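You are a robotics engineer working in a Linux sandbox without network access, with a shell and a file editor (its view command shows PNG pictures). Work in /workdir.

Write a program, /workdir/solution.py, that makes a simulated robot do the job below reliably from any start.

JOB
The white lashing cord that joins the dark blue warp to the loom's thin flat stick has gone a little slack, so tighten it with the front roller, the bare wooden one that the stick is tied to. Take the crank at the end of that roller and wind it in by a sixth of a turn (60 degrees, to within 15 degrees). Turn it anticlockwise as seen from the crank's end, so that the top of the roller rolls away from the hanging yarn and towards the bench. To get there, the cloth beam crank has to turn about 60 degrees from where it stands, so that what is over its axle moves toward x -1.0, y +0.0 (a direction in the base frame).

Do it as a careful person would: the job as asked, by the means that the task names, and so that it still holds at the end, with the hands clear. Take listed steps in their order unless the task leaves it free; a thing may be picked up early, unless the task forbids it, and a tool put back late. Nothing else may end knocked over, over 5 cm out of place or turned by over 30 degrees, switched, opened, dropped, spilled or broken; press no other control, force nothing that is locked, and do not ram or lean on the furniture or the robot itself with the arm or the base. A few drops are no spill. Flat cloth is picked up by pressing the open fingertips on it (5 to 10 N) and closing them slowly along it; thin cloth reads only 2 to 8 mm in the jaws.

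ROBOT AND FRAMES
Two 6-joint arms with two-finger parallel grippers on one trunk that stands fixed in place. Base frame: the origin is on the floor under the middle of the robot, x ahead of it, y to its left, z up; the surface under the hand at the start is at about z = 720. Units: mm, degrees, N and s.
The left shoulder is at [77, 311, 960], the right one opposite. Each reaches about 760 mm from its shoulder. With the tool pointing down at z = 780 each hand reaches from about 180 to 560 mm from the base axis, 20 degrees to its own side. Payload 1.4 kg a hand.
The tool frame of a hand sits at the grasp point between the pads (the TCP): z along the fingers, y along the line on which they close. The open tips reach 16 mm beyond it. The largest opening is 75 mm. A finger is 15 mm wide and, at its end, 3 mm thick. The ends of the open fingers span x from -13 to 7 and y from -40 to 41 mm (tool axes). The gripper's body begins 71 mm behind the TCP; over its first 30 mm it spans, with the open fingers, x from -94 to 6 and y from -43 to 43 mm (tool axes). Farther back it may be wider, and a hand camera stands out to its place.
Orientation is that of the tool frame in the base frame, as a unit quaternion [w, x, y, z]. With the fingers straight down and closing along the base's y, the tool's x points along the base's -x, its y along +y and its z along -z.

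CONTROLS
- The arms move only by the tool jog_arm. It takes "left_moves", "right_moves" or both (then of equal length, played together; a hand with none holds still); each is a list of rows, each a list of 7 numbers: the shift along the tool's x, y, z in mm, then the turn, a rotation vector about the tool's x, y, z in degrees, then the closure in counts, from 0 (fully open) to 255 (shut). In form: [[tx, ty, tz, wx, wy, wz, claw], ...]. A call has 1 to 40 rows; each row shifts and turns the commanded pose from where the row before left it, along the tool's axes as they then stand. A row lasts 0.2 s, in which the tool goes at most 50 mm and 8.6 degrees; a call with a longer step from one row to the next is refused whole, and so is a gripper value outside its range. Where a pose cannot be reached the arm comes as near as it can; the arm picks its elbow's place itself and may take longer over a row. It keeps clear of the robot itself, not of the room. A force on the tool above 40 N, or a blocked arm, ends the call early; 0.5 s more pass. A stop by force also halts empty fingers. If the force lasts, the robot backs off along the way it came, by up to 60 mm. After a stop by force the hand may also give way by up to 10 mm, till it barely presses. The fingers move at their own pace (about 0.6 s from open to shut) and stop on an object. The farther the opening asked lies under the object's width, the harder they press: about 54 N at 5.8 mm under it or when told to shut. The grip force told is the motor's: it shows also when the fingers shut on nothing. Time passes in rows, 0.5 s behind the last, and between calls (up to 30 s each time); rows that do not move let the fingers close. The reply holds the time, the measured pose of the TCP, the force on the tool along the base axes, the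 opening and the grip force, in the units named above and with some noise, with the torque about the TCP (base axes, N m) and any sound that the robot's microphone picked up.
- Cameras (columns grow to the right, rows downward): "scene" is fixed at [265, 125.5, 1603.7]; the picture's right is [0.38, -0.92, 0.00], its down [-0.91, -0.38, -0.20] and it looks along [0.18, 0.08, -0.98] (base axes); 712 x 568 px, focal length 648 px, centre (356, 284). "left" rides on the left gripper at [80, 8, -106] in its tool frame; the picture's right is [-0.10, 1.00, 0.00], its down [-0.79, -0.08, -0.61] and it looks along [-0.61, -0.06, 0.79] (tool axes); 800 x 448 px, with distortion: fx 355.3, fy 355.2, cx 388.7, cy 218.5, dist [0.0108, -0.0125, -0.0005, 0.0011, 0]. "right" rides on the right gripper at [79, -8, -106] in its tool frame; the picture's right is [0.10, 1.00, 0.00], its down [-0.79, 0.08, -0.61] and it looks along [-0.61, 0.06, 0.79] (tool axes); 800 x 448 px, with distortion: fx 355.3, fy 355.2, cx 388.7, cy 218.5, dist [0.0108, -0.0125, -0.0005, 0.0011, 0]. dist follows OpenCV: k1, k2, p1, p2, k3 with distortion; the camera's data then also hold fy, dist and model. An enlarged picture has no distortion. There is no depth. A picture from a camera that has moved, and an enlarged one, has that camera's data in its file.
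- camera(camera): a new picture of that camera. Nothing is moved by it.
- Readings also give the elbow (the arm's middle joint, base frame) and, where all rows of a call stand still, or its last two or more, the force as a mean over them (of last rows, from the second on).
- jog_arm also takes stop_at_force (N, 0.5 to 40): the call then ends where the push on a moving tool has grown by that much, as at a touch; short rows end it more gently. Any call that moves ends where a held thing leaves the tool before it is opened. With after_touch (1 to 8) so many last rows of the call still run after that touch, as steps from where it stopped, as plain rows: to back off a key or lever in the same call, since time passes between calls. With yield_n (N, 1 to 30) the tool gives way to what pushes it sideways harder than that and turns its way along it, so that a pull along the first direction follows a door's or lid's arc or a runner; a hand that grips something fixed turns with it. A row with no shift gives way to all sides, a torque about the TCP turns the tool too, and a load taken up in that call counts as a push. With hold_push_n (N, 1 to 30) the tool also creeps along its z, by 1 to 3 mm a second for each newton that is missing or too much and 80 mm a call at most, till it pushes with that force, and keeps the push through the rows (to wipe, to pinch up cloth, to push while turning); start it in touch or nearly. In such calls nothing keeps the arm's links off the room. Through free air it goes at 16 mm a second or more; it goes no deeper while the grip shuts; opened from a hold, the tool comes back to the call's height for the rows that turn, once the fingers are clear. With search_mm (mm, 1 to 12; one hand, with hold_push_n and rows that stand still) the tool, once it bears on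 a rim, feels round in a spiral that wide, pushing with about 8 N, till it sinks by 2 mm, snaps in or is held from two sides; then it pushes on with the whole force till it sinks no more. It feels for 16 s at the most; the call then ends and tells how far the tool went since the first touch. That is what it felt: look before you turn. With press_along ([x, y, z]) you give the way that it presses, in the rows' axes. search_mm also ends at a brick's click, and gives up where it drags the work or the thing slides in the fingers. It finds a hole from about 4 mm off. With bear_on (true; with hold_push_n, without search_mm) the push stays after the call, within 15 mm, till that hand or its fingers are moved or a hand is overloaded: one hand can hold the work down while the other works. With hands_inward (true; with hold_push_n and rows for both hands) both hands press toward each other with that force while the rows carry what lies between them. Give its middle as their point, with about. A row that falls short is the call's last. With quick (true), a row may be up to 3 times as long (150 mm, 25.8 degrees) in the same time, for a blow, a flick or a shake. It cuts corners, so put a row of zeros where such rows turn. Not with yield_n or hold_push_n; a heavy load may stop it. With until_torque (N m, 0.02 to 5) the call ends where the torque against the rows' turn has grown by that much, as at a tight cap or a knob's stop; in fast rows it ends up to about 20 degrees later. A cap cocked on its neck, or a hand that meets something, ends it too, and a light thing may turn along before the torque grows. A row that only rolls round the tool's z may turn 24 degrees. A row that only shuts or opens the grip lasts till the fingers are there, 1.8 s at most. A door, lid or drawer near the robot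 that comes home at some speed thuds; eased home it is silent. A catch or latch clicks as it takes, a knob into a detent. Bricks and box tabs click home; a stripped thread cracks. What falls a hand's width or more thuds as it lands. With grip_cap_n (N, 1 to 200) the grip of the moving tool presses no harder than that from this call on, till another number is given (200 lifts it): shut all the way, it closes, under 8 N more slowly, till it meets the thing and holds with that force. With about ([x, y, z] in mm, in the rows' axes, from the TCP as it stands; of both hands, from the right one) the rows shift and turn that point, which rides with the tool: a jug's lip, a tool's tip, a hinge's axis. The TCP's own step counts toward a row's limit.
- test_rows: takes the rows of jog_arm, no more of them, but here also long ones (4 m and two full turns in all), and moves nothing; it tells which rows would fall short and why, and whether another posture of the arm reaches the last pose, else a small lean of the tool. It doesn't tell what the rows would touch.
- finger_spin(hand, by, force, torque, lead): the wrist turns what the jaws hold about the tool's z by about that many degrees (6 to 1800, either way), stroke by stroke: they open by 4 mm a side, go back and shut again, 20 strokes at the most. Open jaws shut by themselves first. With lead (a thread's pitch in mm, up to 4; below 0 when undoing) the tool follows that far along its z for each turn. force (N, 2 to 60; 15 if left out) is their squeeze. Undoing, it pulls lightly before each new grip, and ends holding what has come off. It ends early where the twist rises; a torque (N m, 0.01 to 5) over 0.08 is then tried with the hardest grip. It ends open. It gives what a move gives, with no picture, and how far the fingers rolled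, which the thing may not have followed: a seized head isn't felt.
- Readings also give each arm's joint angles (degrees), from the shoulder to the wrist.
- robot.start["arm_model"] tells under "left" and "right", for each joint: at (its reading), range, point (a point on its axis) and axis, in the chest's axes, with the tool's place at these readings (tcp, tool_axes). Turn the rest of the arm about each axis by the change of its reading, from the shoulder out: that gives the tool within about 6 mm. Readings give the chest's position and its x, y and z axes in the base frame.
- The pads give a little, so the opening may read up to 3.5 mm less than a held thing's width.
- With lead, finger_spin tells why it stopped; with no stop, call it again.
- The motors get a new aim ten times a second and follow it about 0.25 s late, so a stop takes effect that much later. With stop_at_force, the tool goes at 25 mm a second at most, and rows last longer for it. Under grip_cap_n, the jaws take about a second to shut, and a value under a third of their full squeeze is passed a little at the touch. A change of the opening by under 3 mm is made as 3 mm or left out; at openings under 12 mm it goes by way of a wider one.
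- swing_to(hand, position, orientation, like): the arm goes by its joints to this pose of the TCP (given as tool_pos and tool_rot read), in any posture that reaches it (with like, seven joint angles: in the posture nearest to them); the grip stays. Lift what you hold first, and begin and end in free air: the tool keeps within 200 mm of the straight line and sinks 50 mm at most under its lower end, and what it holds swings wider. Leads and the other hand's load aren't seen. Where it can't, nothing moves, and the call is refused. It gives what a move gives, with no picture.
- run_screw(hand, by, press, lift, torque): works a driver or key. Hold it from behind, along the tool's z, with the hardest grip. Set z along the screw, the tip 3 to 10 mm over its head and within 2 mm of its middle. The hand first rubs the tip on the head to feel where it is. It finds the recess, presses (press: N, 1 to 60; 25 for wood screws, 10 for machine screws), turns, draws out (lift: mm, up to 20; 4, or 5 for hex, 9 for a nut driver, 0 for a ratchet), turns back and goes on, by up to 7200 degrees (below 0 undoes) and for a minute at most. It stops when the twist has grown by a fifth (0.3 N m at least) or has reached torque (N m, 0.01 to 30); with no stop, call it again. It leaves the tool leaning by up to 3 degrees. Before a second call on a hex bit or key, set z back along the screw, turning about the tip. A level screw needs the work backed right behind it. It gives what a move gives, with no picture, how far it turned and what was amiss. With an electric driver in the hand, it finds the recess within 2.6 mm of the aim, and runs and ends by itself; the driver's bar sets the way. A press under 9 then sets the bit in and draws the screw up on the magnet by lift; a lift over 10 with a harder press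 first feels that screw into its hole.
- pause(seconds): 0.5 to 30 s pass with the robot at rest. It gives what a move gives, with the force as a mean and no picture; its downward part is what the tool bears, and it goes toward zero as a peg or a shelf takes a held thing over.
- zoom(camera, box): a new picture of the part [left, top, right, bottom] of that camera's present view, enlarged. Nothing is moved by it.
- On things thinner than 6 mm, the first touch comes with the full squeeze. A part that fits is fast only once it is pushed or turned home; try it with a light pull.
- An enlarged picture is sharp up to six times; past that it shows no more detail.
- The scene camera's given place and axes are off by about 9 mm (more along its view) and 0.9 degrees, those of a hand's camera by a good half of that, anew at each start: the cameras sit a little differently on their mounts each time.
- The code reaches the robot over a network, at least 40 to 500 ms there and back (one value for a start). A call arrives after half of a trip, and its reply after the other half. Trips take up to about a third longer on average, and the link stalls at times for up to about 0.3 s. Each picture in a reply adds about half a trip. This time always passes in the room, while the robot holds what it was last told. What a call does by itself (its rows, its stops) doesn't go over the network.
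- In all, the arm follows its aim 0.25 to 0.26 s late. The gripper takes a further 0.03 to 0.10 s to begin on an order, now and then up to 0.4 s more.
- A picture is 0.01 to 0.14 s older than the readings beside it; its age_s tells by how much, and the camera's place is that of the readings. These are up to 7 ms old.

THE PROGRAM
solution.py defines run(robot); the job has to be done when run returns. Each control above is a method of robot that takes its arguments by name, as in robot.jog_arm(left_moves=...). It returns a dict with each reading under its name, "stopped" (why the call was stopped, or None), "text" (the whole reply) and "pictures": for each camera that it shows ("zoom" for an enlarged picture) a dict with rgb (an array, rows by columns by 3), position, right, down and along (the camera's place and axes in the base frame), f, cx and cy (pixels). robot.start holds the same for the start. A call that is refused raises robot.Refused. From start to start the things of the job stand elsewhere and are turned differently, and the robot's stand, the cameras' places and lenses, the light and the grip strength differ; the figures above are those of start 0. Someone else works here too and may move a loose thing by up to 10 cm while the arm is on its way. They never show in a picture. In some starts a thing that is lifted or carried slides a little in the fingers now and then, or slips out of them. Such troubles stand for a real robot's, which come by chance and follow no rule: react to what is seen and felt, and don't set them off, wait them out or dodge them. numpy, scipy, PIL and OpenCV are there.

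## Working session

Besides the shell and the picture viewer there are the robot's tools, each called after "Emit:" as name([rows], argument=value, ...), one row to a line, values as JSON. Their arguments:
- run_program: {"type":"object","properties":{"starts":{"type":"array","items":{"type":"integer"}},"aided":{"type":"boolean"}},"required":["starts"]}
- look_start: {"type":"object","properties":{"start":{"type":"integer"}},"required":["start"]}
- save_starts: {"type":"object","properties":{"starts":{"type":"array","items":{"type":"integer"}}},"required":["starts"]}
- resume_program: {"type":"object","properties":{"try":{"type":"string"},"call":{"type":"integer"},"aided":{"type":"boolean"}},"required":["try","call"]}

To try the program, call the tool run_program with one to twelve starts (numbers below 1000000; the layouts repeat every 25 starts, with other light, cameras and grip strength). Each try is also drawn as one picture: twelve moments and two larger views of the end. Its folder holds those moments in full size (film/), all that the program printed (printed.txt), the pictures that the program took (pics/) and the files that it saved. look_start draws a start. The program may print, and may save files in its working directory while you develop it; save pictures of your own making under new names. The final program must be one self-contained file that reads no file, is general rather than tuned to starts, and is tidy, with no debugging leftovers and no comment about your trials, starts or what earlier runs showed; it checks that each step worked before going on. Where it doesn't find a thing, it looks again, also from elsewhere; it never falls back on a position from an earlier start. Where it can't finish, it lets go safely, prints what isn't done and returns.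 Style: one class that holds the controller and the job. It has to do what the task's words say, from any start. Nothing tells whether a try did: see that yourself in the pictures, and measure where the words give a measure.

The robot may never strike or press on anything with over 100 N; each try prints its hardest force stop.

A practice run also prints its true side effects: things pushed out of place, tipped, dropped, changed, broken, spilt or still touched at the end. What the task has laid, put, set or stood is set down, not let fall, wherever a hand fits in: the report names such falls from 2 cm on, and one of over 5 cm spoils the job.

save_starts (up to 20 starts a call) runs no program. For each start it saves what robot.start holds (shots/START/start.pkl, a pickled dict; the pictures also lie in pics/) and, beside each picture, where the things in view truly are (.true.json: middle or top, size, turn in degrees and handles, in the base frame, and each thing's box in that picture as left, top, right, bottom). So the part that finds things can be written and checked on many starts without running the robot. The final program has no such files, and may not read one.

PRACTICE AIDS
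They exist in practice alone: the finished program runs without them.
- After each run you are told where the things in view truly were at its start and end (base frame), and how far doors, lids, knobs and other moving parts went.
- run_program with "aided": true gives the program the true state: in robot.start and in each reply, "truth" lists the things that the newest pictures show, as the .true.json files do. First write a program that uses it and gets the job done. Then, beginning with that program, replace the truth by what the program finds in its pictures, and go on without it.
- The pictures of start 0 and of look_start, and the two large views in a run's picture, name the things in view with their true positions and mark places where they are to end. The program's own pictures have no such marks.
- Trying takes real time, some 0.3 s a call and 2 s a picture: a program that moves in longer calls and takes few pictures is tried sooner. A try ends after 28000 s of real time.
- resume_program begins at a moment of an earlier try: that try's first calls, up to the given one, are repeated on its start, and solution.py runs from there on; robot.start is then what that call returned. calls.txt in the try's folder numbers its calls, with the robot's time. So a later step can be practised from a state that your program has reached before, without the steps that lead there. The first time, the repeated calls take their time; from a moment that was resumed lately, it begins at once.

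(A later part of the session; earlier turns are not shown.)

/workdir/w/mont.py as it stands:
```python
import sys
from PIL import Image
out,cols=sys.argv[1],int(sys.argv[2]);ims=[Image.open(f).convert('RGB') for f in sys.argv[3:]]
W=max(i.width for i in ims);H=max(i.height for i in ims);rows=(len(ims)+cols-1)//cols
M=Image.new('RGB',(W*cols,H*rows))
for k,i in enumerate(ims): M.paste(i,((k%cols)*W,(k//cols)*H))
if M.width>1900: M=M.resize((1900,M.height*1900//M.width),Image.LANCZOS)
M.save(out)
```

```bash
cd /workdir && cut -c1-260 runs/009_start6/printed.txt; cut -c1-260 runs/009_start0/printed.txt | head -42
```

```text
calibrate True [-4.3  1.9 10.4]
FIT ok [692.8  -2.2 660.6   0.2  -0.5 210.7] [ 91. 100.] d [-1.   1.2 -4.9  0.2 -0.5  0.7] n 6 err [ 2.8 -4.2 -4.4  0.2 -0.5  0.7] rel [-318.1  143.9  279. ] cpu 0.4
  jog 16 t 6.7 sum [-59.9 171.9 170.  -37.8 -26.8  82.5] pos [561.9 -35.6 838.2] dip 48.5 el 99.5 F [-3.5, -3.4, 0.8] gap 75.1 rel [-27.2 -43.7 213.4] now -60.0  
  jog 4 t 8.3 sum [13.8 -4.8 58.8 -0.5 -0.2  0.4] pos [598.4 -14.3 795.3] dip 47.6 el 87.2 F [-4.8, -3.5, 0.5] gap 75.1 rel [-41.5 -44.7 153.7] now -60.0  
FIT ok [693.8  17.7 684.8   3.   -0.1 216.4] [ 97. 100.] d [ 1.  19.9 24.2  2.8  0.3  5.7] n 6 err [ 3.8 15.7 19.8  3.  -0.1  6.4] rel [-19.  -29.  143.3] cpu 0.2
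   test {'stopped': None, 'text': 'right hand would fall short: row 7, 8 (row 7: the arm is stretched; short by 7.0 mm and 0.0 degrees; no clear posture reaches the last pose from here)', 'right hand would fall short': 'row 7, 8 (row 7: the arm is stretched; s
   test {'stopped': None, 'text': 'right hand would fall short: row 7, 8 (row 7: the arm is stretched; short by 3.0 mm and 0.0 degrees; no clear posture reaches the last pose from here)', 'right hand would fall short': 'row 7, 8 (row 7: the arm is stretched; s
   test {'stopped': None, 'text': 'right hand would fall short: row 8 (row 8: the arm is stretched; short by 20.0 mm and 0.0 degrees; no clear posture reaches the last pose from here)', 'right hand would fall short': 'row 8 (row 8: the arm is stretched; short 
   test {'stopped': None, 'text': 'right hand would fall short: row 8 (row 8: the arm is stretched; short by 16.0 mm and 0.0 degrees; no clear posture reaches the last pose from here)', 'right hand would fall short': 'row 8 (row 8: the arm is stretched; short 
   test {'stopped': None, 'text': 'right hand would fall short: row 8 (row 8: the arm is stretched; short by 13.0 mm and 0.0 degrees; no clear posture reaches the last pose from here)', 'right hand would fall short': 'row 8 (row 8: the arm is stretched; short 
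   test {'stopped': None, 'text': 'right hand would fall short: row 8 (row 8: the arm is stretched; short by 9.0 mm and 0.0 degrees; no clear posture reaches the last pose from here)', 'right hand would fall short': 'row 8 (row 8: the arm is stretched; short b
   test {'stopped': None, 'text': 'right hand would fall short: row 8 (row 8: the arm is stretched; short by 6.0 mm and 0.0 degrees; no clear posture reaches the last pose from here)', 'right hand would fall short': 'row 8 (row 8: the arm is stretched; short b
   test {'stopped': None, 'text': 'right hand would fall short: row 8 (row 8: the arm is stretched; short by 3.0 mm and 0.0 degrees; no clear posture reaches the last pose from here)', 'right hand would fall short': 'row 8 (row 8: the arm is stretched; short b
   test {'stopped': None, 'text': 'every row is in reach', 'every row is in reach': '', 'pictures': {}}
dip 32
  jog 10 t 15.5 sum [-17.8 -52.9  94.  -15.4  -0.3  -2.6] pos [635.6 -15.4 693.9] dip 32.6 el 79.3 F [-5.4, -2.4, 4.0] gap 75.1 rel [-3.1 -0.1 46.1] now -60.0  
FIT ok [687.4   8.2 684.3   4.    0.4 210.4] [ 93. 100.] d [-6.4 -9.5 -0.5  1.   0.6 -6. ] n 6 err [-2.6  6.2 19.3  4.   0.4  0.4] rel [-11.7  -3.2  38. ] cpu 0.1
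   test {'stopped': None, 'text': 'right hand would fall short: row 4 (row 4: the arm is stretched; short by 11.0 mm and 2.0 degrees; no clear posture reaches the last pose from here)', 'right hand would fall short': 'row 4 (row 4: the arm is stretched; short 
   test {'stopped': None, 'text': 'right hand would fall short: row 4 (row 4: the arm is stretched; short by 8.0 mm and 1.0 degrees; no clear posture reaches the last pose from here)', 'right hand would fall short': 'row 4 (row 4: the arm is stretched; short b
   test {'stopped': None, 'text': 'right hand would fall short: row 4 (row 4: the arm is stretched; short by 7.0 mm and 1.0 degrees; no clear posture reaches the last pose from here)', 'right hand would fall short': 'row 4 (row 4: the arm is stretched; short b
   test {'stopped': None, 'text': 'right hand would fall short: row 4 (row 4: the arm is stretched; short by 4.0 mm and 0.0 degrees; no clear posture reaches the last pose from here)', 'right hand would fall short': 'row 4 (row 4: the arm is stretched; short b
   test {'stopped': None, 'text': 'every row is in reach', 'every row is in reach': '', 'pictures': {}}
dip 40
  jog 4 t 19.8 sum [-11.7   0.2  20.2   7.4  -0.1   0.9] pos [658.4 -23.9 683.6] dip 38.5 el 67.7 F [-6.9, -2.2, 3.5] gap 75.1 rel [ 0.2 -5.3 15.3] now -60.0  
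  jog 1 t 21.1 sum [ 0.1 -4.8 -2.7  1.4  0.3  0.7] pos [655.2 -23.9 680. ] dip 39.8 el 67.7 F [-1.3, 1.0, 1.0] gap 75.1 rel [ 0.1 -0.1 15.6] now -60.0  
FIT ok [687.9   8.1 683.4   3.1   0.3 213.5] [100. 100.] d [ 0.4 -0.1 -0.9 -0.9 -0.2  3.1] n 6 err [-2.1  6.1 18.4  3.1  0.3  3.5] rel [-0.3 -0.6 17.3] cpu 0.1
  jog 3 t 23.2 sum [-0.3 -0.6 15.3  0.2  0.2 -0.1] pos [663.9 -21.7 670.6] dip 40.0 el 61.8 F [-7.3, -3.4, 4.7] gap 75.1 rel [-0.8  1.   4.4] now -60.0  
  jog 1 t 24.3 sum [-0.8  1.   2.4 -0.   0.1 -0. ] pos [666.2 -22.5 670.2] dip 40.2 el 60.6 F [-2.8, -1.3, 2.0] gap 75.1 rel [ 0.3 -0.1  2.5] now -60.0  
FIT ok [687.4   7.  682.7   3.1   0.2 213.9] [100. 100.] d [-0.5 -1.  -0.8 -0.  -0.   0.3] n 6 err [-2.6  5.  17.7  3.1  0.2  3.9] rel [-0.8 -1.1  2.6] cpu 0.1
WIND
  jog 4 t 30.4 sum [0 0 0 0 0 0] pos [665.7 -22.6 669.3] dip 40.5 el 60.6 F [-8.8, -3.2, 5.5] gap 18.7 rel [-0.6 -0.1  2.4] now -59.8  
  jog 1 t 31.6 sum [-0.1 -1.   0.2  0.   0.   0. ] pos [665.8 -22.5 669.3] dip 40.5 el 60.5 F [-3.3, -1.5, 2.4] gap 18.7 rel [-0.7 -0.1  2.3] now -59.8  
  jog 3 t 33.1 sum [-0.6 -0.9  8.   0.   0.   0. ] pos [670.  -22.9 664. ] dip 40.7 el 57.5 F [-10.3, -2.7, 6.5] gap 18.7 rel [ 0.6  1.2 -4.2] now -48.6  
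FIT ok [686.9   6.5 682.3   3.    0.2 225.8] [ 99. 100.] d [-0.4 -0.5 -0.3 -0.1 -0.   0.4] n 6 err [-3.1  4.5 17.3  3.   0.2  4.4] rel [-0.3 -0.2  0.5] cpu 0.1
  jog 3 t 35.8 sum [-0.6  0.4  8.1  0.   0.   0. ] pos [676.9 -22.6 659.8] dip 40.7 el 52.8 F [-8.7, -3.2, 5.6] gap 18.4 rel [ 0.5 -1.5 -7.5] now -35.9  
FIT ok [688.    6.4 682.6   3.    0.1 238.7] [ 95. 100.] d [ 1.1 -0.1  0.3 -0.  -0.1 -1. ] n 6 err [-2.   4.4 17.6  3.   0.1  4.6] rel [-0.2 -0.3 -1.5] cpu 0.1
  jog 3 t 38.5 sum [-0.7  1.7  7.8  0.   0.   0. ] pos [686.1 -22.8 657. ] dip 40.4 el 46.7 F [-13.8, -5.6, 9.5] gap 18.2 rel [  1.2  -4.1 -10.2] now -22.2  
FIT ok [690.1   6.7 684.1   3.1   0.2 252.6] [91. 97.] d [ 2.1  0.3  1.5  0.   0.1 -2.5] n 6 err [ 0.1  4.7 19.1  3.1  0.2  4.7] rel [ 0.7  0.  -4. ] cpu 0.2
  jog 3 t 41.4 sum [-0.6  2.9  7.3  0.   0.   0. ] pos [694.9 -22.6 657. ] dip 40.1 el 40.3 F [-1.3, -0.6, 1.2] gap 17.8 rel [  1.4  -5.6 -10.7] now -11.9  
FIT ok [693.2   6.5 685.7   3.1   0.2 262.6] [96. 89.] d [ 3.1 -0.2  1.6 -0.  -0.  -4.7] n 6 err [ 3.2  4.5 20.7  3.1  0.2  4.5] rel [ 0.6 -0.5 -5.7] cpu 0.2
  jog 2 t 43.4 sum [-0.4  2.3  4.5  0.   0.   0. ] pos [699.8 -21.2 656.9] dip 40.2 el 34.9 F [-14.2, -6.0, 9.3] gap 17.8 rel [-0.3 -3.6 -9.7] now -6.0  
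FIT ok [695.8   7.1 687.    3.    0.3 268.4] [97. 96.] d [ 2.6  0.7  1.3 -0.   0.2 -2.9] n 6 err [ 5.8  5.1 22.   3.   0.3  4.1] rel [-0.   0.6 -6.4] cpu 0.1
  jog 2 t 45.9 sum [-0.2  1.6  2.7  0.   0.   0. ] pos [704.8 -21.5 658. ] dip 39.9 el 29.9 F [-8.3, -3.0, 5.8] gap 17.6 rel [ 0.7 -3.4 -9.5] now -1.5  
FIT ok [697.6   7.3 688.    2.9   0.2 273.3] [99. 95.] d [ 1.8  0.2  1.  -0.1 -0.2 -3.7] n 6 err [ 7.6  5.3 23.   2.9  0.2  4.8] rel [ 0.5 -0.2 -7.3] cpu 0.2
  jog 1 t 47.6 sum [-0.1  0.9  1.4  0.   0.   0. ] pos [706.3 -20.7 658. ] dip 39.9 el 27.6 F [-11.1, -4.9, 8.5] gap 17.6 rel [-0.1 -1.2 -8.6] now -0.1  
FIT ok [698.3   7.6 688.6   3.    0.3 274.8] [ 98. 100.] d [ 0.8  0.3  0.5  0.1  0.1 -1.2] n 6 err [ 8.3  5.6 23.6  3.   0.3  4.9] rel [ 0.1  0.2 -7.8] cpu 0.2
  jog 1 t 49.5 sum [-0.1  0.9  1.3  0.   0.   0. ] pos [708.  -21.  658.6] dip 39.6 el 25.3 F [-6.8, -3.4, 5.6] gap 17.6 rel [ 0.5 -1.3 -8.7] now 1.5  
FIT ok [699.2   8.  689.1   2.9   0.3 276.2] [99. 95.] d [ 0.9  0.4  0.5 -0.   0.  -1.6] n 6 err [ 9.2  6.  24.1  2.9  0.3  4.7] rel [ 0.8  0.1 -7.8] cpu 0.2
  jog 1 t 51.3 sum [-0.1  0.9  1.3  0.   0.   0. ] pos [710.1 -20.5 659.3] dip 39.5 el 22.0 F [-5.5, -2.9, 5.3] gap 17.6 rel [ 0.4 -1.8 -9.1] now 2.4  
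FIT ok [700.5   8.  689.5   2.9   0.3 277.2] [99. 95.] d [ 1.3  0.   0.4 -0.  -0.  -2.8] n 6 err [10.5  6.  24.5  2.9  0.3  4.8] rel [ 0.3 -0.4 -8.1] cpu 0.1
WOUND 63.312350156087746 2.4
LETGO
  jog 4 t 54.2 sum [0 0 0 0 0 0] pos [700.5 -24.8 636.2] dip 41.2 el 22.4 F [1.1, 0.5, -1.2] gap 75.1 rel [  5.5  23.1 -15.5] now 2.3  
  jog 5 t 56.2 sum [ 2.7 13.8 -5.2  0.   0.   0. ] pos [704.5 -23.  648.9] dip 41.4 el 20.6 F [-6.1, -2.3, 3.1] gap 75.1 rel [  3.   10.9 -10.4] now 2.3  
  jog 4 t 57.9 sum [ -0.   10.9 -12.    0.    0.    0. ] pos [701.2 -24.3 661.8] dip 41.7 el 33.2 F [0.9, 0.8, -1.3] gap 75.1 rel [2.9 3.4 0.6] now 2.3  
  jog 3 t 59.4 sum [  0.    3.3 -12.    0.    0.    0. ] pos [695.4 -25.2 670.7] dip 41.9 el 41.8 F [7.8, 4.4, -4.6] gap 75.1 rel [ 2.4  0.6 10.9] now 2.3  
  jog 3 t 60.8 sum [ -0.    0.4 -12.    0.    0.    0. ] pos [686.4 -26.5 679.3] dip 41.8 el 50.3 F [6.4, 2.6, -5.0] gap 75.1 rel [ 2.   0.2 23.4] now 2.3  
  jog 3 t 62.4 sum [  0.   -0.1 -12.    0.    0.    0. ] pos [677.9 -29.1 686.6] dip 42.0 el 57.0 F [9.0, 4.6, -4.7] gap 75.1 rel [ 3.2  0.5 34.9] now 2.3  
  jog 3 t 63.8 sum [  0.   -0.  -10.1   0.    0.    0. ] pos [670.9 -31.1 693.1] dip 42.1 el 61.9 F [7.0, 3.3, -3.7] gap 75.1 rel [ 3.8  0.5 44.6] now 2.3  
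  jog 7 t 66.1 sum [  43.4   42.6 -104.7   -2.     0.3   -0.3] pos [617.5  -2.9 800.1] dip 39.7 el 86.2 F [6.3, 2.7, -3.0] gap 75.1 rel [-39.8 -49.8 148.9] now 2.3  
FIT ok [694.3  17.3 684.9   3.5   0.1 276.3] [ 98. 100.] d [-6.2  9.3 -4.6  0.6 -0.3 -0.8] n 6 err [ 4.3 15.3 19.9  3.5  0.1  4. ] rel [-30.  -57.8 148.3] cpu 0.1
The front roller is wound in by 62 degrees.
calibrate True [ 0.7  0.3 -3.5]
FIT ok [641.3  11.2 677.5   0.9  -0.3 211.6] [ 99. 100.] d [-4.2  1.4  9.5  0.9 -0.3  1.6] n 6 err [ 1.3  9.2 12.5  0.9 -0.3  1.6] rel [-252.4  118.3  279.6] cpu 0.4
  jog 16 t 6.2 sum [-28.2 121.5 146.9 -37.8 -26.9  82.7] pos [513.9 -24.1 853.6] dip 48.4 el 110.0 F [-5.0, -4.3, 0.6] gap 75.0 rel [-25.5 -45.7 210.9] now -60.0  
  jog 3 t 7.6 sum [16.1 -6.8 56.5 -0.4 -0.3  0. ] pos [544.1   0.3 809.4] dip 48.2 el 99.8 F [-4.6, -2.9, 2.3] gap 75.0 rel [-40.5 -39.9 155.1] now -60.0  
FIT ok [644.2  14.  673.7   0.8  -0.6 218.1] [90. 81.] d [ 2.9  2.8 -3.8 -0.1 -0.3  6.5] n 6 err [ 4.2 12.   8.7  0.8 -0.6  8.1] rel [-38.6 -40.6 162.7] cpu 0.2
   test {'stopped': None, 'text': 'every row is in reach', 'every row is in reach': '', 'pictures': {}}
dip 48
  jog 11 t 11.5 sum [-39.1 -40.8 117.5  -0.2   0.2   0.3] pos [597.2 -21.2 693.2] dip 47.8 el 84.3 F [-5.1, -2.1, 4.0] gap 75.0 rel [-1.  -2.7 44.7] now -60.0  
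FIT ok [640.8   8.4 673.1   1.1  -0.2 213.4] [92. 84.] d [-3.4 -5.6 -0.5  0.3  0.4 -4.7] n 6 err [ 0.8  6.4  8.1  1.1 -0.2  3.4] rel [-6.2 -5.3 40.4] cpu 0.1
   test {'stopped': None, 'text': 'every row is in reach', 'every row is in reach': '', 'pictures': {}}
dip 48
  jog 4 t 13.9 sum [-6.3 -5.2 22.4  0.2  0.3 -0.6] pos [610.1 -21.2 675.9] dip 47.3 el 78.7 F [-4.9, -1.4, 3.3] gap 75.0 rel [-3.4 -3.5 19. ] now -60.0  
  jog 1 t 14.9 sum [-3.4 -3.2  1.   0.7 -0.3 -0.2] pos [610.6 -25.3 673.3] dip 47.5 el 78.7 F [-4.6, -2.3, 3.4] gap 75.0 rel [ 1.  -2.  17.4] now -60.0  
FIT ok [639.6   8.2 673.    1.    0.  215.3] [98. 96.] d [-1.2 -0.2 -0.2 -0.1  0.2  2. ] n 6 err [-0.4  6.2  8.   1.   0.   5.3] rel [ 0.6 -3.  17.5] cpu 0.1
  jog 3 t 16.8 sum [ 0.6 -2.9 15.5  0.5 -0.2 -0.1] pos [617.2 -22.5 659.4] dip 47.9 el 73.9 F [-5.0, -1.6, 3.8] gap 75.0 rel [-0.   1.5  2.5] now -60.0  
FIT ok [639.3   7.9 672.8   1.2   0.4 213.9] [ 99. 100.] d [-0.3 -0.3 -0.2  0.2  0.3 -1.4] n 6 err [-0.7  5.9  7.8  1.2  0.4  3.9] rel [-0.3  1.4  2. ] cpu 0.1
WIND
  jog 4 t 22.8 sum [0 0 0 0 0 0] pos [617.8 -22.4 659.4] dip 48.3 el 73.2 F [-1.9, -1.5, 2.2] gap 18.6 rel [-0.4  0.9  1.6] now -60.1  
  jog 1 t 23.7 sum [0.  0.4 0.4 0.  0.  0. ] pos [618.  -22.7 659.3] dip 48.3 el 73.2 F [-5.7, -1.3, 3.1] gap 18.6 rel [-0.   0.8  1.4] now -60.1  
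  jog 3 t 25.9 sum [-0.7 -0.1  8.1  0.   0.   0. ] pos [622.  -22.6 654.3] dip 48.8 el 70.3 F [-4.3, -0.7, 2.0] gap 18.3 rel [ 0.7  1.2 -4.9] now -48.9  
FIT ok [639.    7.7 672.2   1.3   0.3 224.4] [100.  92.] d [-0.3 -0.3 -0.6  0.1 -0.  -0.6] n 6 err [-1.   5.7  7.2  1.3  0.3  3.3] rel [-0.   0.3 -0.3] cpu 0.1
  jog 3 t 27.9 sum [-0.7  1.   8.   0.   0.   0. ] pos [628.3 -22.7 648.1] dip 48.8 el 66.8 F [-7.2, -2.4, 4.7] gap 18.3 rel [ 1.3 -0.4 -9. ] now -33.3  
FIT ok [637.8   9.9 671.8   1.3   0.5 239.5] [ 99. 100.] d [-1.2  2.3 -0.4  0.   0.1 -0.1] n 6 err [-2.2  7.9  6.8  1.3  0.5  2.6] rel [ 2.9 -0.3 -3. ] cpu 0.1
  jog 3 t 29.9 sum [-0.7  2.5  7.5  0.   0.   0. ] pos [635.5 -22.6 643.3] dip 49.0 el 62.8 F [-11.6, -5.1, 9.4] gap 18.0 rel [  3.9  -2.5 -11.3] now -18.9  
FIT ok [638.    8.2 671.8   1.3   0.3 254. ] [100.  97.] d [ 0.2 -1.7 -0.1  0.  -0.2 -0.7] n 6 err [-2.   6.2  6.8  1.3  0.3  2.2] rel [ 1.6  0.1 -6. ] cpu 0.1
  jog 3 t 32.2 sum [-0.6  3.8  6.7  0.   0.   0. ] pos [641.5 -20.5 640.9] dip 49.1 el 58.8 F [-9.9, -4.5, 6.8] gap 17.4 rel [  0.3  -2.9 -12. ] now -6.0  
FIT ok [638.4   7.9 671.8   1.4   0.3 266.1] [ 98. 100.] d [ 0.4 -0.3  0.   0.1  0.   0.2] n 6 err [-1.6  5.9  6.8  1.4  0.3  2.1] rel [-0.6  0.6 -7.8] cpu 0.1
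  jog 2 t 34.2 sum [-0.3  2.2  3.1  0.   0.   0. ] pos [645.6 -22.6 639.8] dip 49.2 el 56.7 F [-11.4, -4.6, 6.9] gap 17.4 rel [  2.   -1.8 -11. ] now 0.8  
FIT ok [637.9   9.2 671.9   1.3   0.4 272.2] [ 97. 100.] d [-0.5  1.3  0.2 -0.1  0.1 -1.6] n 6 err [-2.1  7.2  6.9  1.3  0.4  1.4] rel [ 3.1 -0.  -9.6] cpu 0.1
  jog 1 t 35.8 sum [-0.1  1.1  1.4  0.   0.   0. ] pos [646.9 -21.8 639.4] dip 49.3 el 55.7 F [-10.7, -4.7, 7.9] gap 17.4 rel [  2.4  -0.8 -10.8] now 4.0  
FIT ok [637.4   9.2 671.3   1.4   0.4 276.1] [ 97. 100.] d [-0.5  0.  -0.7  0.   0.1  1.2] n 6 err [-2.6  7.2  6.3  1.4  0.4  1.1] rel [ 2.3 -0.3 -9.7] cpu 0.2
  jog 1 t 37.7 sum [-0.1  1.1  1.2  0.   0.   0. ] pos [649.2 -22.8 639.6] dip 49.2 el 54.8 F [-2.3, -1.0, 2.7] gap 17.4 rel [  3.5  -2.1 -10.9] now 7.5  
FIT ok [638.2   7.8 671.2   1.3   0.3 279. ] [ 99. 100.] d [ 0.8 -1.4 -0.1 -0.1 -0.1 -1.3] n 6 err [-1.8  5.8  6.2  1.3  0.3  1.5] rel [ 1.9 -0.6 -9.9] cpu 0.2
WOUND 65.09268049818684 7.5
LETGO
  jog 4 t 40.2 sum [0 0 0 0 0 0] pos [649.6 -21.2 637.9] dip 48.7 el 54.5 F [-2.7, -1.0, 2.3] gap 74.7 rel [  0.5   0.3 -11.6] now 7.6  
  jog 5 t 42.0 sum [ 2.8 13.  -6.9  0.   0.   0. ] pos [648.7 -22.  638.1] dip 49.6 el 54.1 F [5.2, 1.9, -4.5] gap 74.7 rel [  1.2   0.7 -10.8] now 7.6  
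  jog 3 t 43.4 sum [ -0.    0.7 -12.    0.    0.    0. ] pos [643.  -24.7 644.6] dip 50.1 el 58.3 F [7.9, 3.8, -4.8] gap 74.7 rel [ 2.7  0.8 -1.9] now 7.6  
  jog 3 t 44.8 sum [ -0.1   0.6 -12.    0.    0.    0. ] pos [634.3 -26.6 654.8] dip 50.1 el 64.4 F [6.1, 2.2, -4.7] gap 74.7 rel [ 2.9  1.  11.6] now 7.6  
  jog 3 t 46.2 sum [ -0.1   0.4 -12.    0.    0.    0. ] pos [626.3 -27.7 664.2] dip 50.2 el 69.3 F [7.0, 2.0, -5.1] gap 74.7 rel [ 2.4  1.1 24. ] now 7.6  
  jog 3 t 47.5 sum [ -0.1   0.2 -12.    0.    0.    0. ] pos [618.8 -29.3 674.2] dip 50.2 el 73.8 F [6.6, 3.0, -4.8] gap 74.7 rel [ 2.4  0.4 36.6] now 7.6  
  jog 2 t 48.7 sum [-0.1 -0.7 -8.4  0.   0.   0. ] pos [614.2 -29.9 680.4] dip 50.1 el 76.3 F [6.8, 2.4, -5.0] gap 74.7 rel [ 1.9 -0.  44.3] now 7.6  
```

View /workdir/runs/009_start6/film.png

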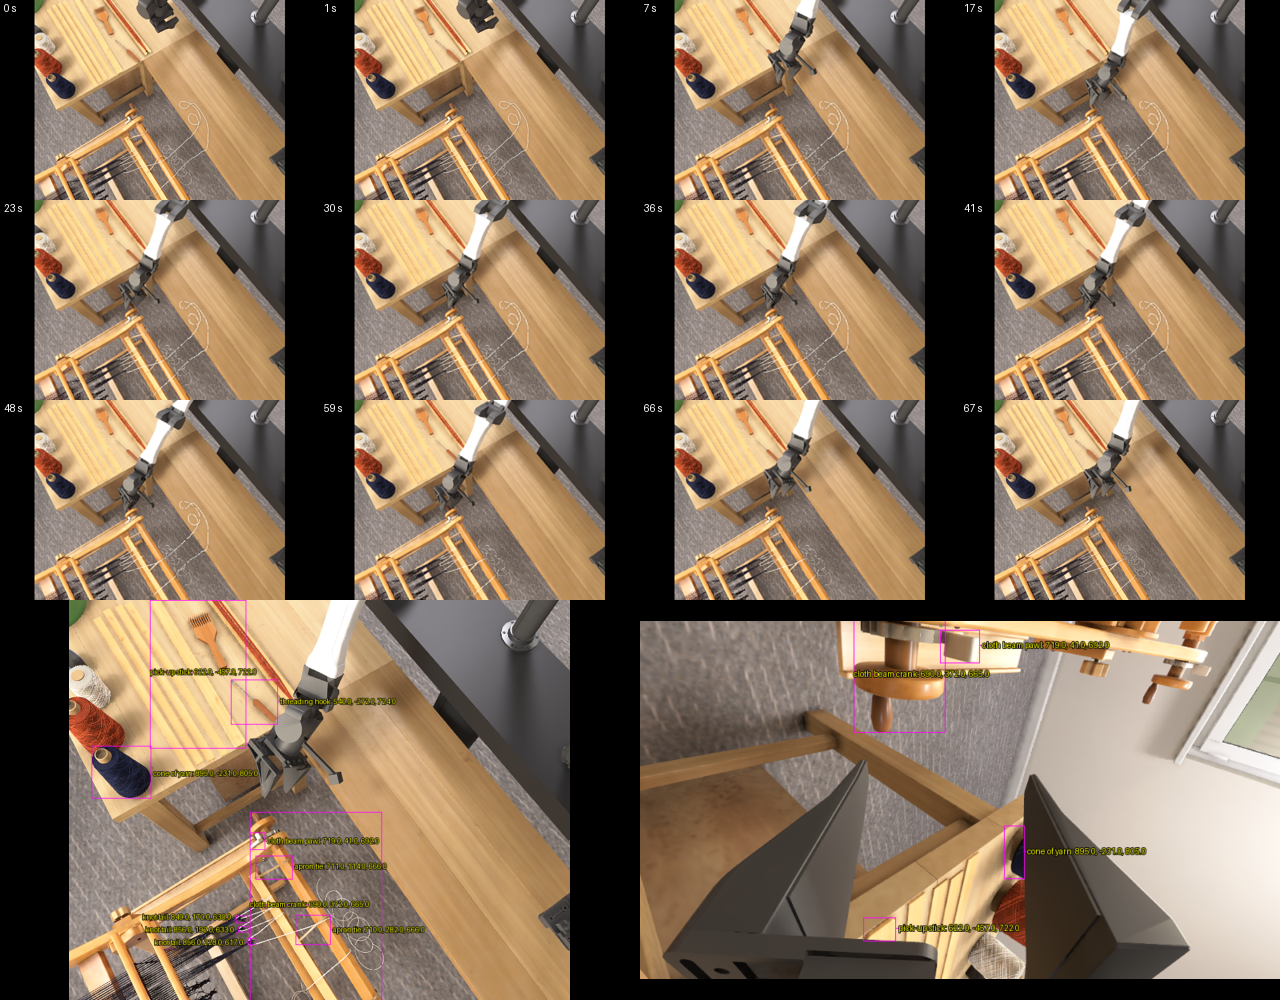

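```bash
cd /workdir && ls runs/009_start6/film runs/009_start0/film runs/006_start4/film; python3 w/mont.py w/a.png 3 $(ls runs/009_start6/film/*.png | sed -n '1p;7,11p'); python3 w/mont.py w/b.png 3 $(for r in 009_start0 006_start4 006_start6 006_start8 006_start11 006_start17 006_start22 005_start0 007_start0; do ls runs/$r/film/*.png | sed -n '12p'; done)
```

```text
runs/006_start4/film:
00_0s.png
01_6s.png
02_11s.png
03_11s.png
04_18s.png
05_24s.png
06_30s.png
07_36s.png
08_48s.png
09_48s.png
10_55s.png
11_58s.png

runs/009_start0/film:
00_0s.png
01_1s.png
02_6s.png
03_12s.png
04_17s.png
05_23s.png
06_28s.png
07_34s.png
08_40s.png
09_46s.png
10_51s.png
11_51s.png

runs/009_start6/film:
00_0s.png
01_1s.png
02_7s.png
03_17s.png
04_23s.png
05_30s.png
06_36s.png
07_41s.png
08_48s.png
09_59s.png
10_66s.png
11_67s.png
```

View /workdir/w/a.png

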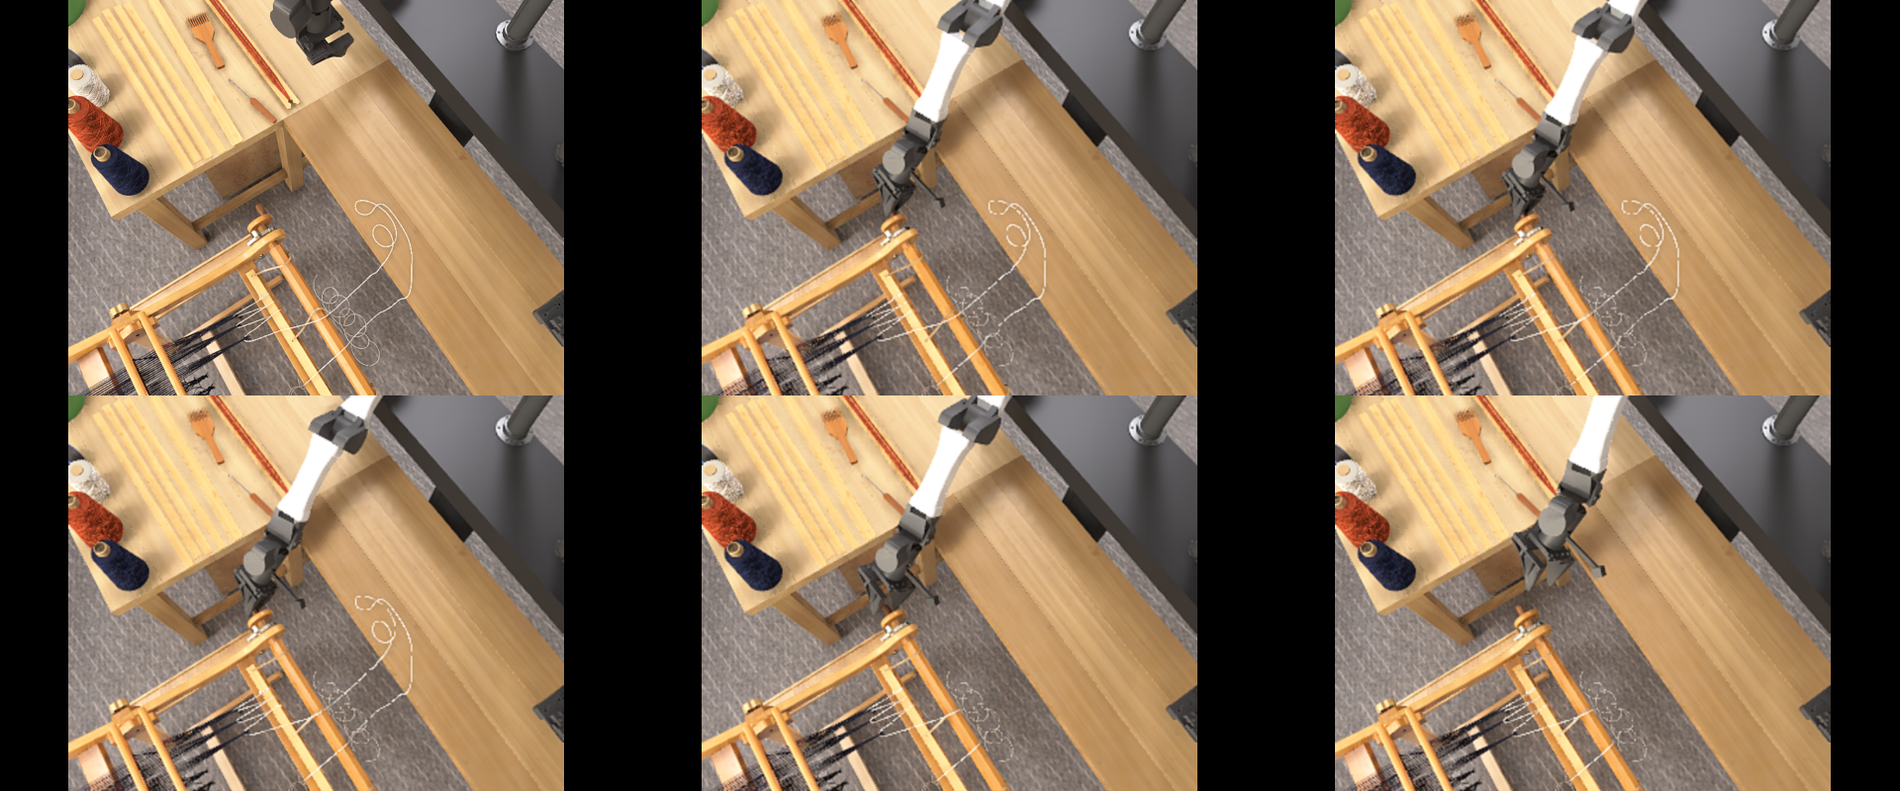

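View /workdir/w/b.png

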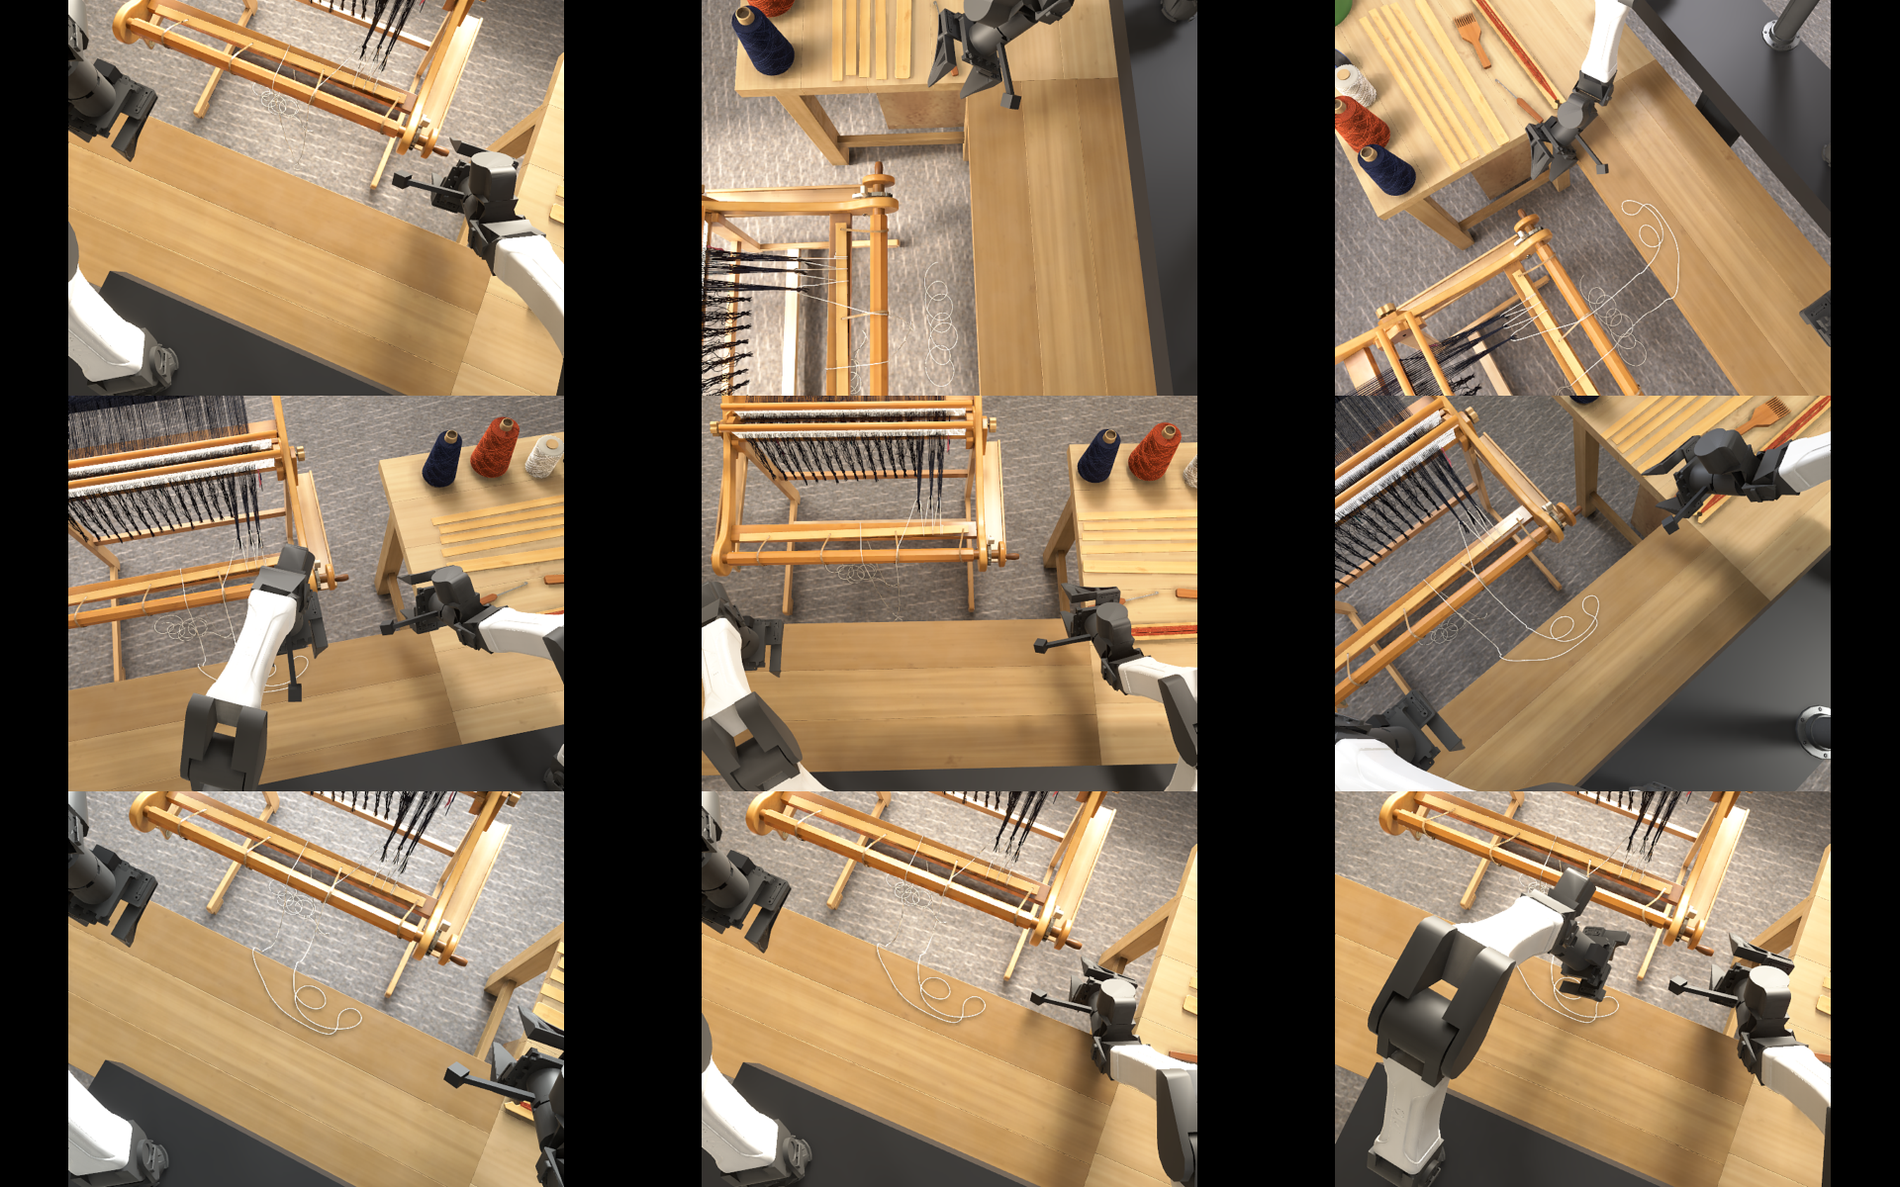

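```bash
cd /workdir && for r in 005_start0 006_start4 006_start6 006_start8 006_start11 006_start17 006_start22; do echo $r $(ls runs/$r/film); grep -o " t [0-9.]* .*now [-0-9.]*" runs/$r/printed.txt | sed -E 's/ t ([0-9.]*) .*now ([-0-9.]*)/\1:\2/' | tr '\n' ' '; echo; done; python3 w/mont.py w/a.png 6 $(for r in 009_start0 006_start4 006_start11 006_start17; do ls runs/$r/film/*.png | sed -n '7,12p'; done)
```

```text
005_start0 00_0s.png 01_6s.png 02_6s.png 03_11s.png 04_19s.png 05_19s.png 06_24s.png 07_24s.png 08_29s.png 09_36s.png 10_36s.png 11_41s.png
4.1:-60.0 6.1:-60.0 7.3:-60.0 8.2:-60.0 10.7:-60.0 13.1:-60.0 14.1:-60.0 19.1:-60.0 21.1:-58.1 22.8:-47.6 24.0:-38.6 26.0:-29.7 27.8:-19.5 29.4:-12.1 32.0:-3.9 33.1:3.5 36.0:3.6 39.6:-2.1 
006_start4 00_0s.png 01_6s.png 02_11s.png 03_11s.png 04_18s.png 05_24s.png 06_30s.png 07_36s.png 08_48s.png 09_48s.png 10_55s.png 11_58s.png
4.2:-60.0 5.7:-60.0 7.6:-60.0 8.6:-60.0 11.1:-60.0 12.1:-60.0 18.4:-60.1 19.9:-57.3 21.0:-48.0 22.9:-39.4 24.4:-31.5 26.1:-23.2 27.7:-15.5 30.1:-6.8 31.3:-6.0 32.9:-1.4 34.5:1.6 35.6:4.0 36.8:7.4 39.3:7.4 48.4:7.4 49.6:7.4 50.7:7.4 51.9:7.4 53.0:7.4 54.9:7.4 57.4:7.4 
006_start6 00_0s.png 01_6s.png 02_13s.png 03_25s.png 04_30s.png 05_36s.png 06_42s.png 07_47s.png 08_53s.png 09_70s.png 10_75s.png 11_80s.png
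4.7:-60.0 6.4:-60.0 8.4:-60.0 9.7:-60.0 12.6:-60.0 13.6:-60.0 20.3:-60.1 22.2:-58.0 24.1:-49.3 25.4:-41.3 27.7:-33.5 29.1:-27.9 30.4:-21.7 32.8:-14.8 34.1:-12.2 35.4:-9.1 37.2:-8.3 38.5:-8.2 39.8:-8.2 41.6:-7.4 42.9:-7.2 44.2:-7.7 46.1:-8.1 47.4:-7.8 48.7:-7.8 50.5:-8.9 51.6:-8.9 52.9:-8.9 54.7:-8.9 56.0:-9.2 57.3:-9.2 60.3:-9.0 69.8:-9.0 71.2:-10.3 72.5:-10.3 73.8:-10.3 75.2:-10.3 77.7:-10.3 79.6:-10.3 
006_start8 00_0s.png 01_5s.png 02_11s.png 03_11s.png 04_17s.png 05_23s.png 06_28s.png 07_34s.png 08_43s.png 09_43s.png 10_48s.png 11_51s.png
4.0:-60.0 5.4:-60.0 6.9:-60.0 7.7:-60.0 9.9:-60.0 10.7:-60.0 16.8:-60.0 18.0:-54.7 19.0:-46.2 20.5:-37.4 21.8:-29.6 23.3:-21.4 24.3:-13.2 25.6:-8.5 27.2:-5.4 28.2:-2.5 29.4:-0.1 30.4:2.6 31.5:6.8 33.9:6.8 42.7:6.8 43.7:6.8 44.8:6.8 45.8:6.8 46.8:6.8 48.5:6.8 50.7:6.8 
006_start11 00_0s.png 01_6s.png 02_11s.png 03_11s.png 04_17s.png 05_22s.png 06_28s.png 07_33s.png 08_42s.png 09_42s.png 10_48s.png 11_51s.png
4.2:-60.0 5.6:-60.0 7.0:-60.0 7.8:-60.0 10.0:-60.0 10.8:-60.0 16.6:-60.0 18.6:-51.6 19.9:-42.5 22.2:-34.6 23.4:-28.4 24.4:-18.2 25.6:-10.8 26.7:-5.3 27.8:-2.6 29.0:0.8 30.1:1.4 31.7:6.3 33.5:6.3 42.2:6.3 43.4:5.3 44.6:5.3 45.6:5.3 46.6:5.3 48.2:5.3 50.4:5.3 
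006_start17 00_0s.png 01_6s.png 02_11s.png 03_11s.png 04_19s.png 05_25s.png 06_30s.png 07_36s.png 08_45s.png 09_45s.png 10_50s.png 11_55s.png
4.3:-60.0 5.9:-60.0 7.8:-60.0 8.8:-60.0 11.4:-60.0 12.4:-60.0 18.9:-60.1 20.7:-56.3 22.0:-47.1 23.4:-38.8 25.1:-29.4 26.4:-20.4 27.6:-12.5 29.2:-8.0 30.4:-6.2 32.2:-2.5 35.8:-2.4 45.0:-2.4 46.2:-2.4 47.5:-2.4 48.7:-2.4 49.9:-2.4 52.0:-2.4 54.6:-2.4 
006_start22 00_0s.png 01_5s.png 02_5s.png 03_16s.png 04_16s.png 05_22s.png 06_22s.png 07_32s.png 08_32s.png 09_38s.png 10_38s.png 11_40s.png
3.9:-60.0 5.2:-60.0 6.5:-60.0 7.3:-60.0 9.3:-60.0 10.1:-60.0 16.0:-60.3 17.1:-55.8 18.9:-23.1 19.8:-21.0 20.9:-9.7 21.9:-3.5 23.7:-2.3 32.4:-2.3 33.4:-2.3 34.3:-2.3 35.3:-2.3 36.3:-2.3 37.5:-2.3 39.6:-2.3 
```

View /workdir/w/a.png

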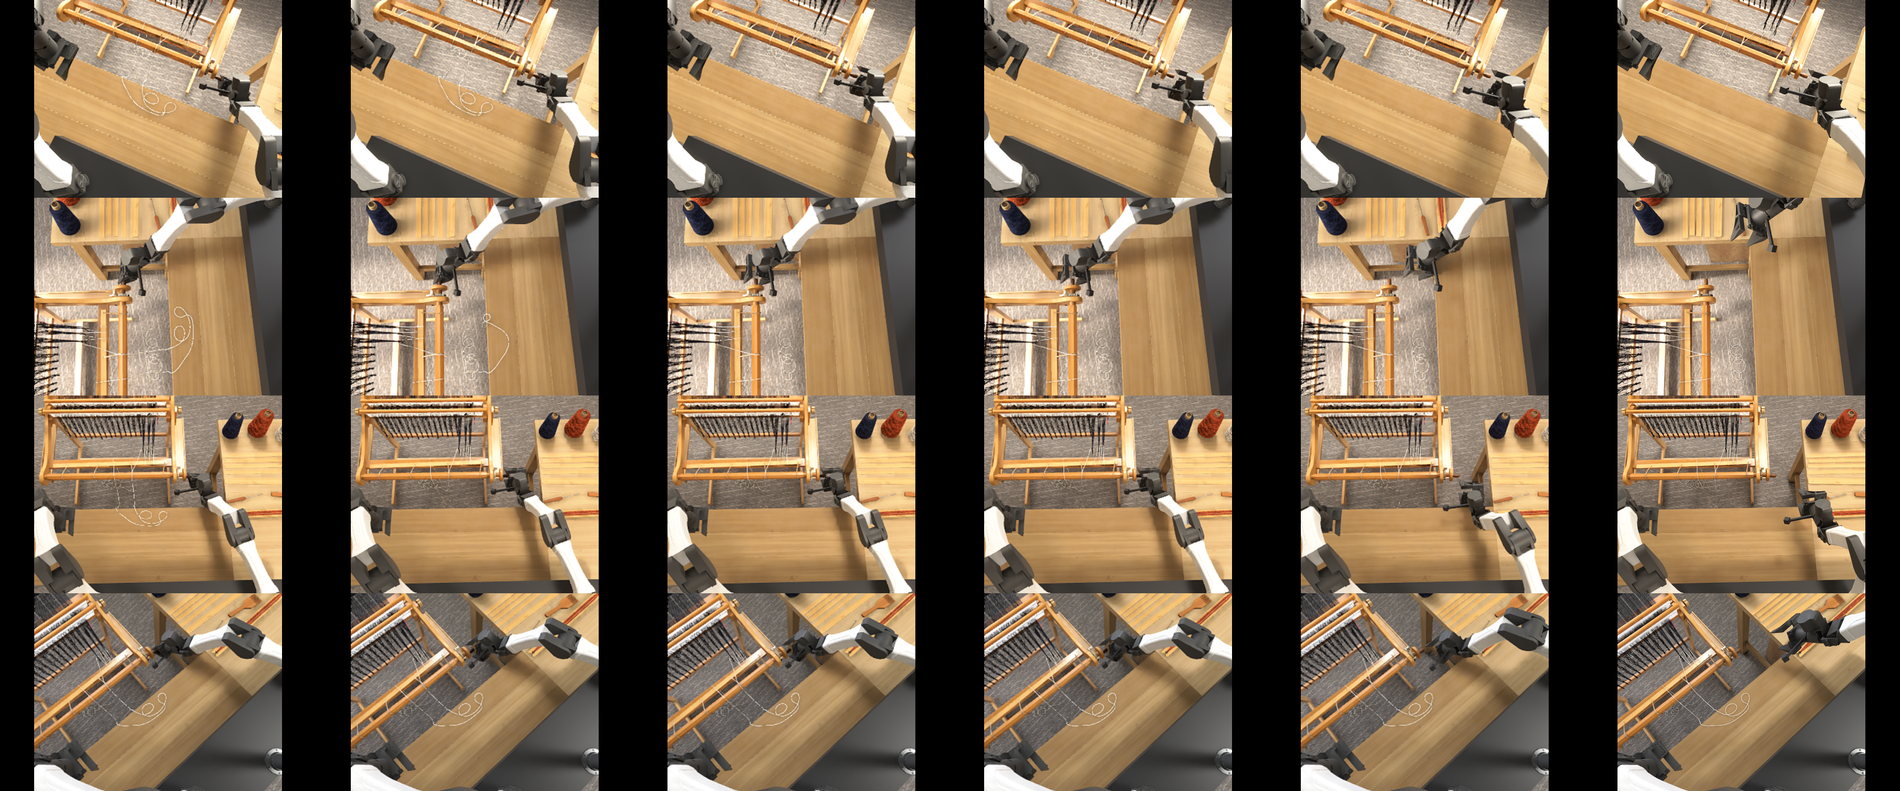

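```bash
cd /workdir && python3 - <<'E'
from PIL import Image
fs=['runs/006_start8/film/00_0s.png','runs/006_start8/film/11_51s.png','runs/005_start0/film/00_0s.png','runs/005_start0/film/11_41s.png','runs/009_start0/film/00_0s.png','runs/009_start0/film/11_51s.png']
M=Image.new('RGB',(1500,1800))
for k,f in enumerate(fs):
    im=Image.open(f).convert('RGB');w,h=im.size;x0=(w-h*712/568)/2
    s=h/568
    box=(60,130,460,450) if k<2 else (170,20,570,340)
    M.paste(im.crop([x0+box[0]*s,box[1]*s,x0+box[2]*s,box[3]*s]).resize((750,600),Image.LANCZOS),((k%2)*750,(k//2)*600))
M.save('w/a.png');print(w,h)
E
```

```text
640 400
```

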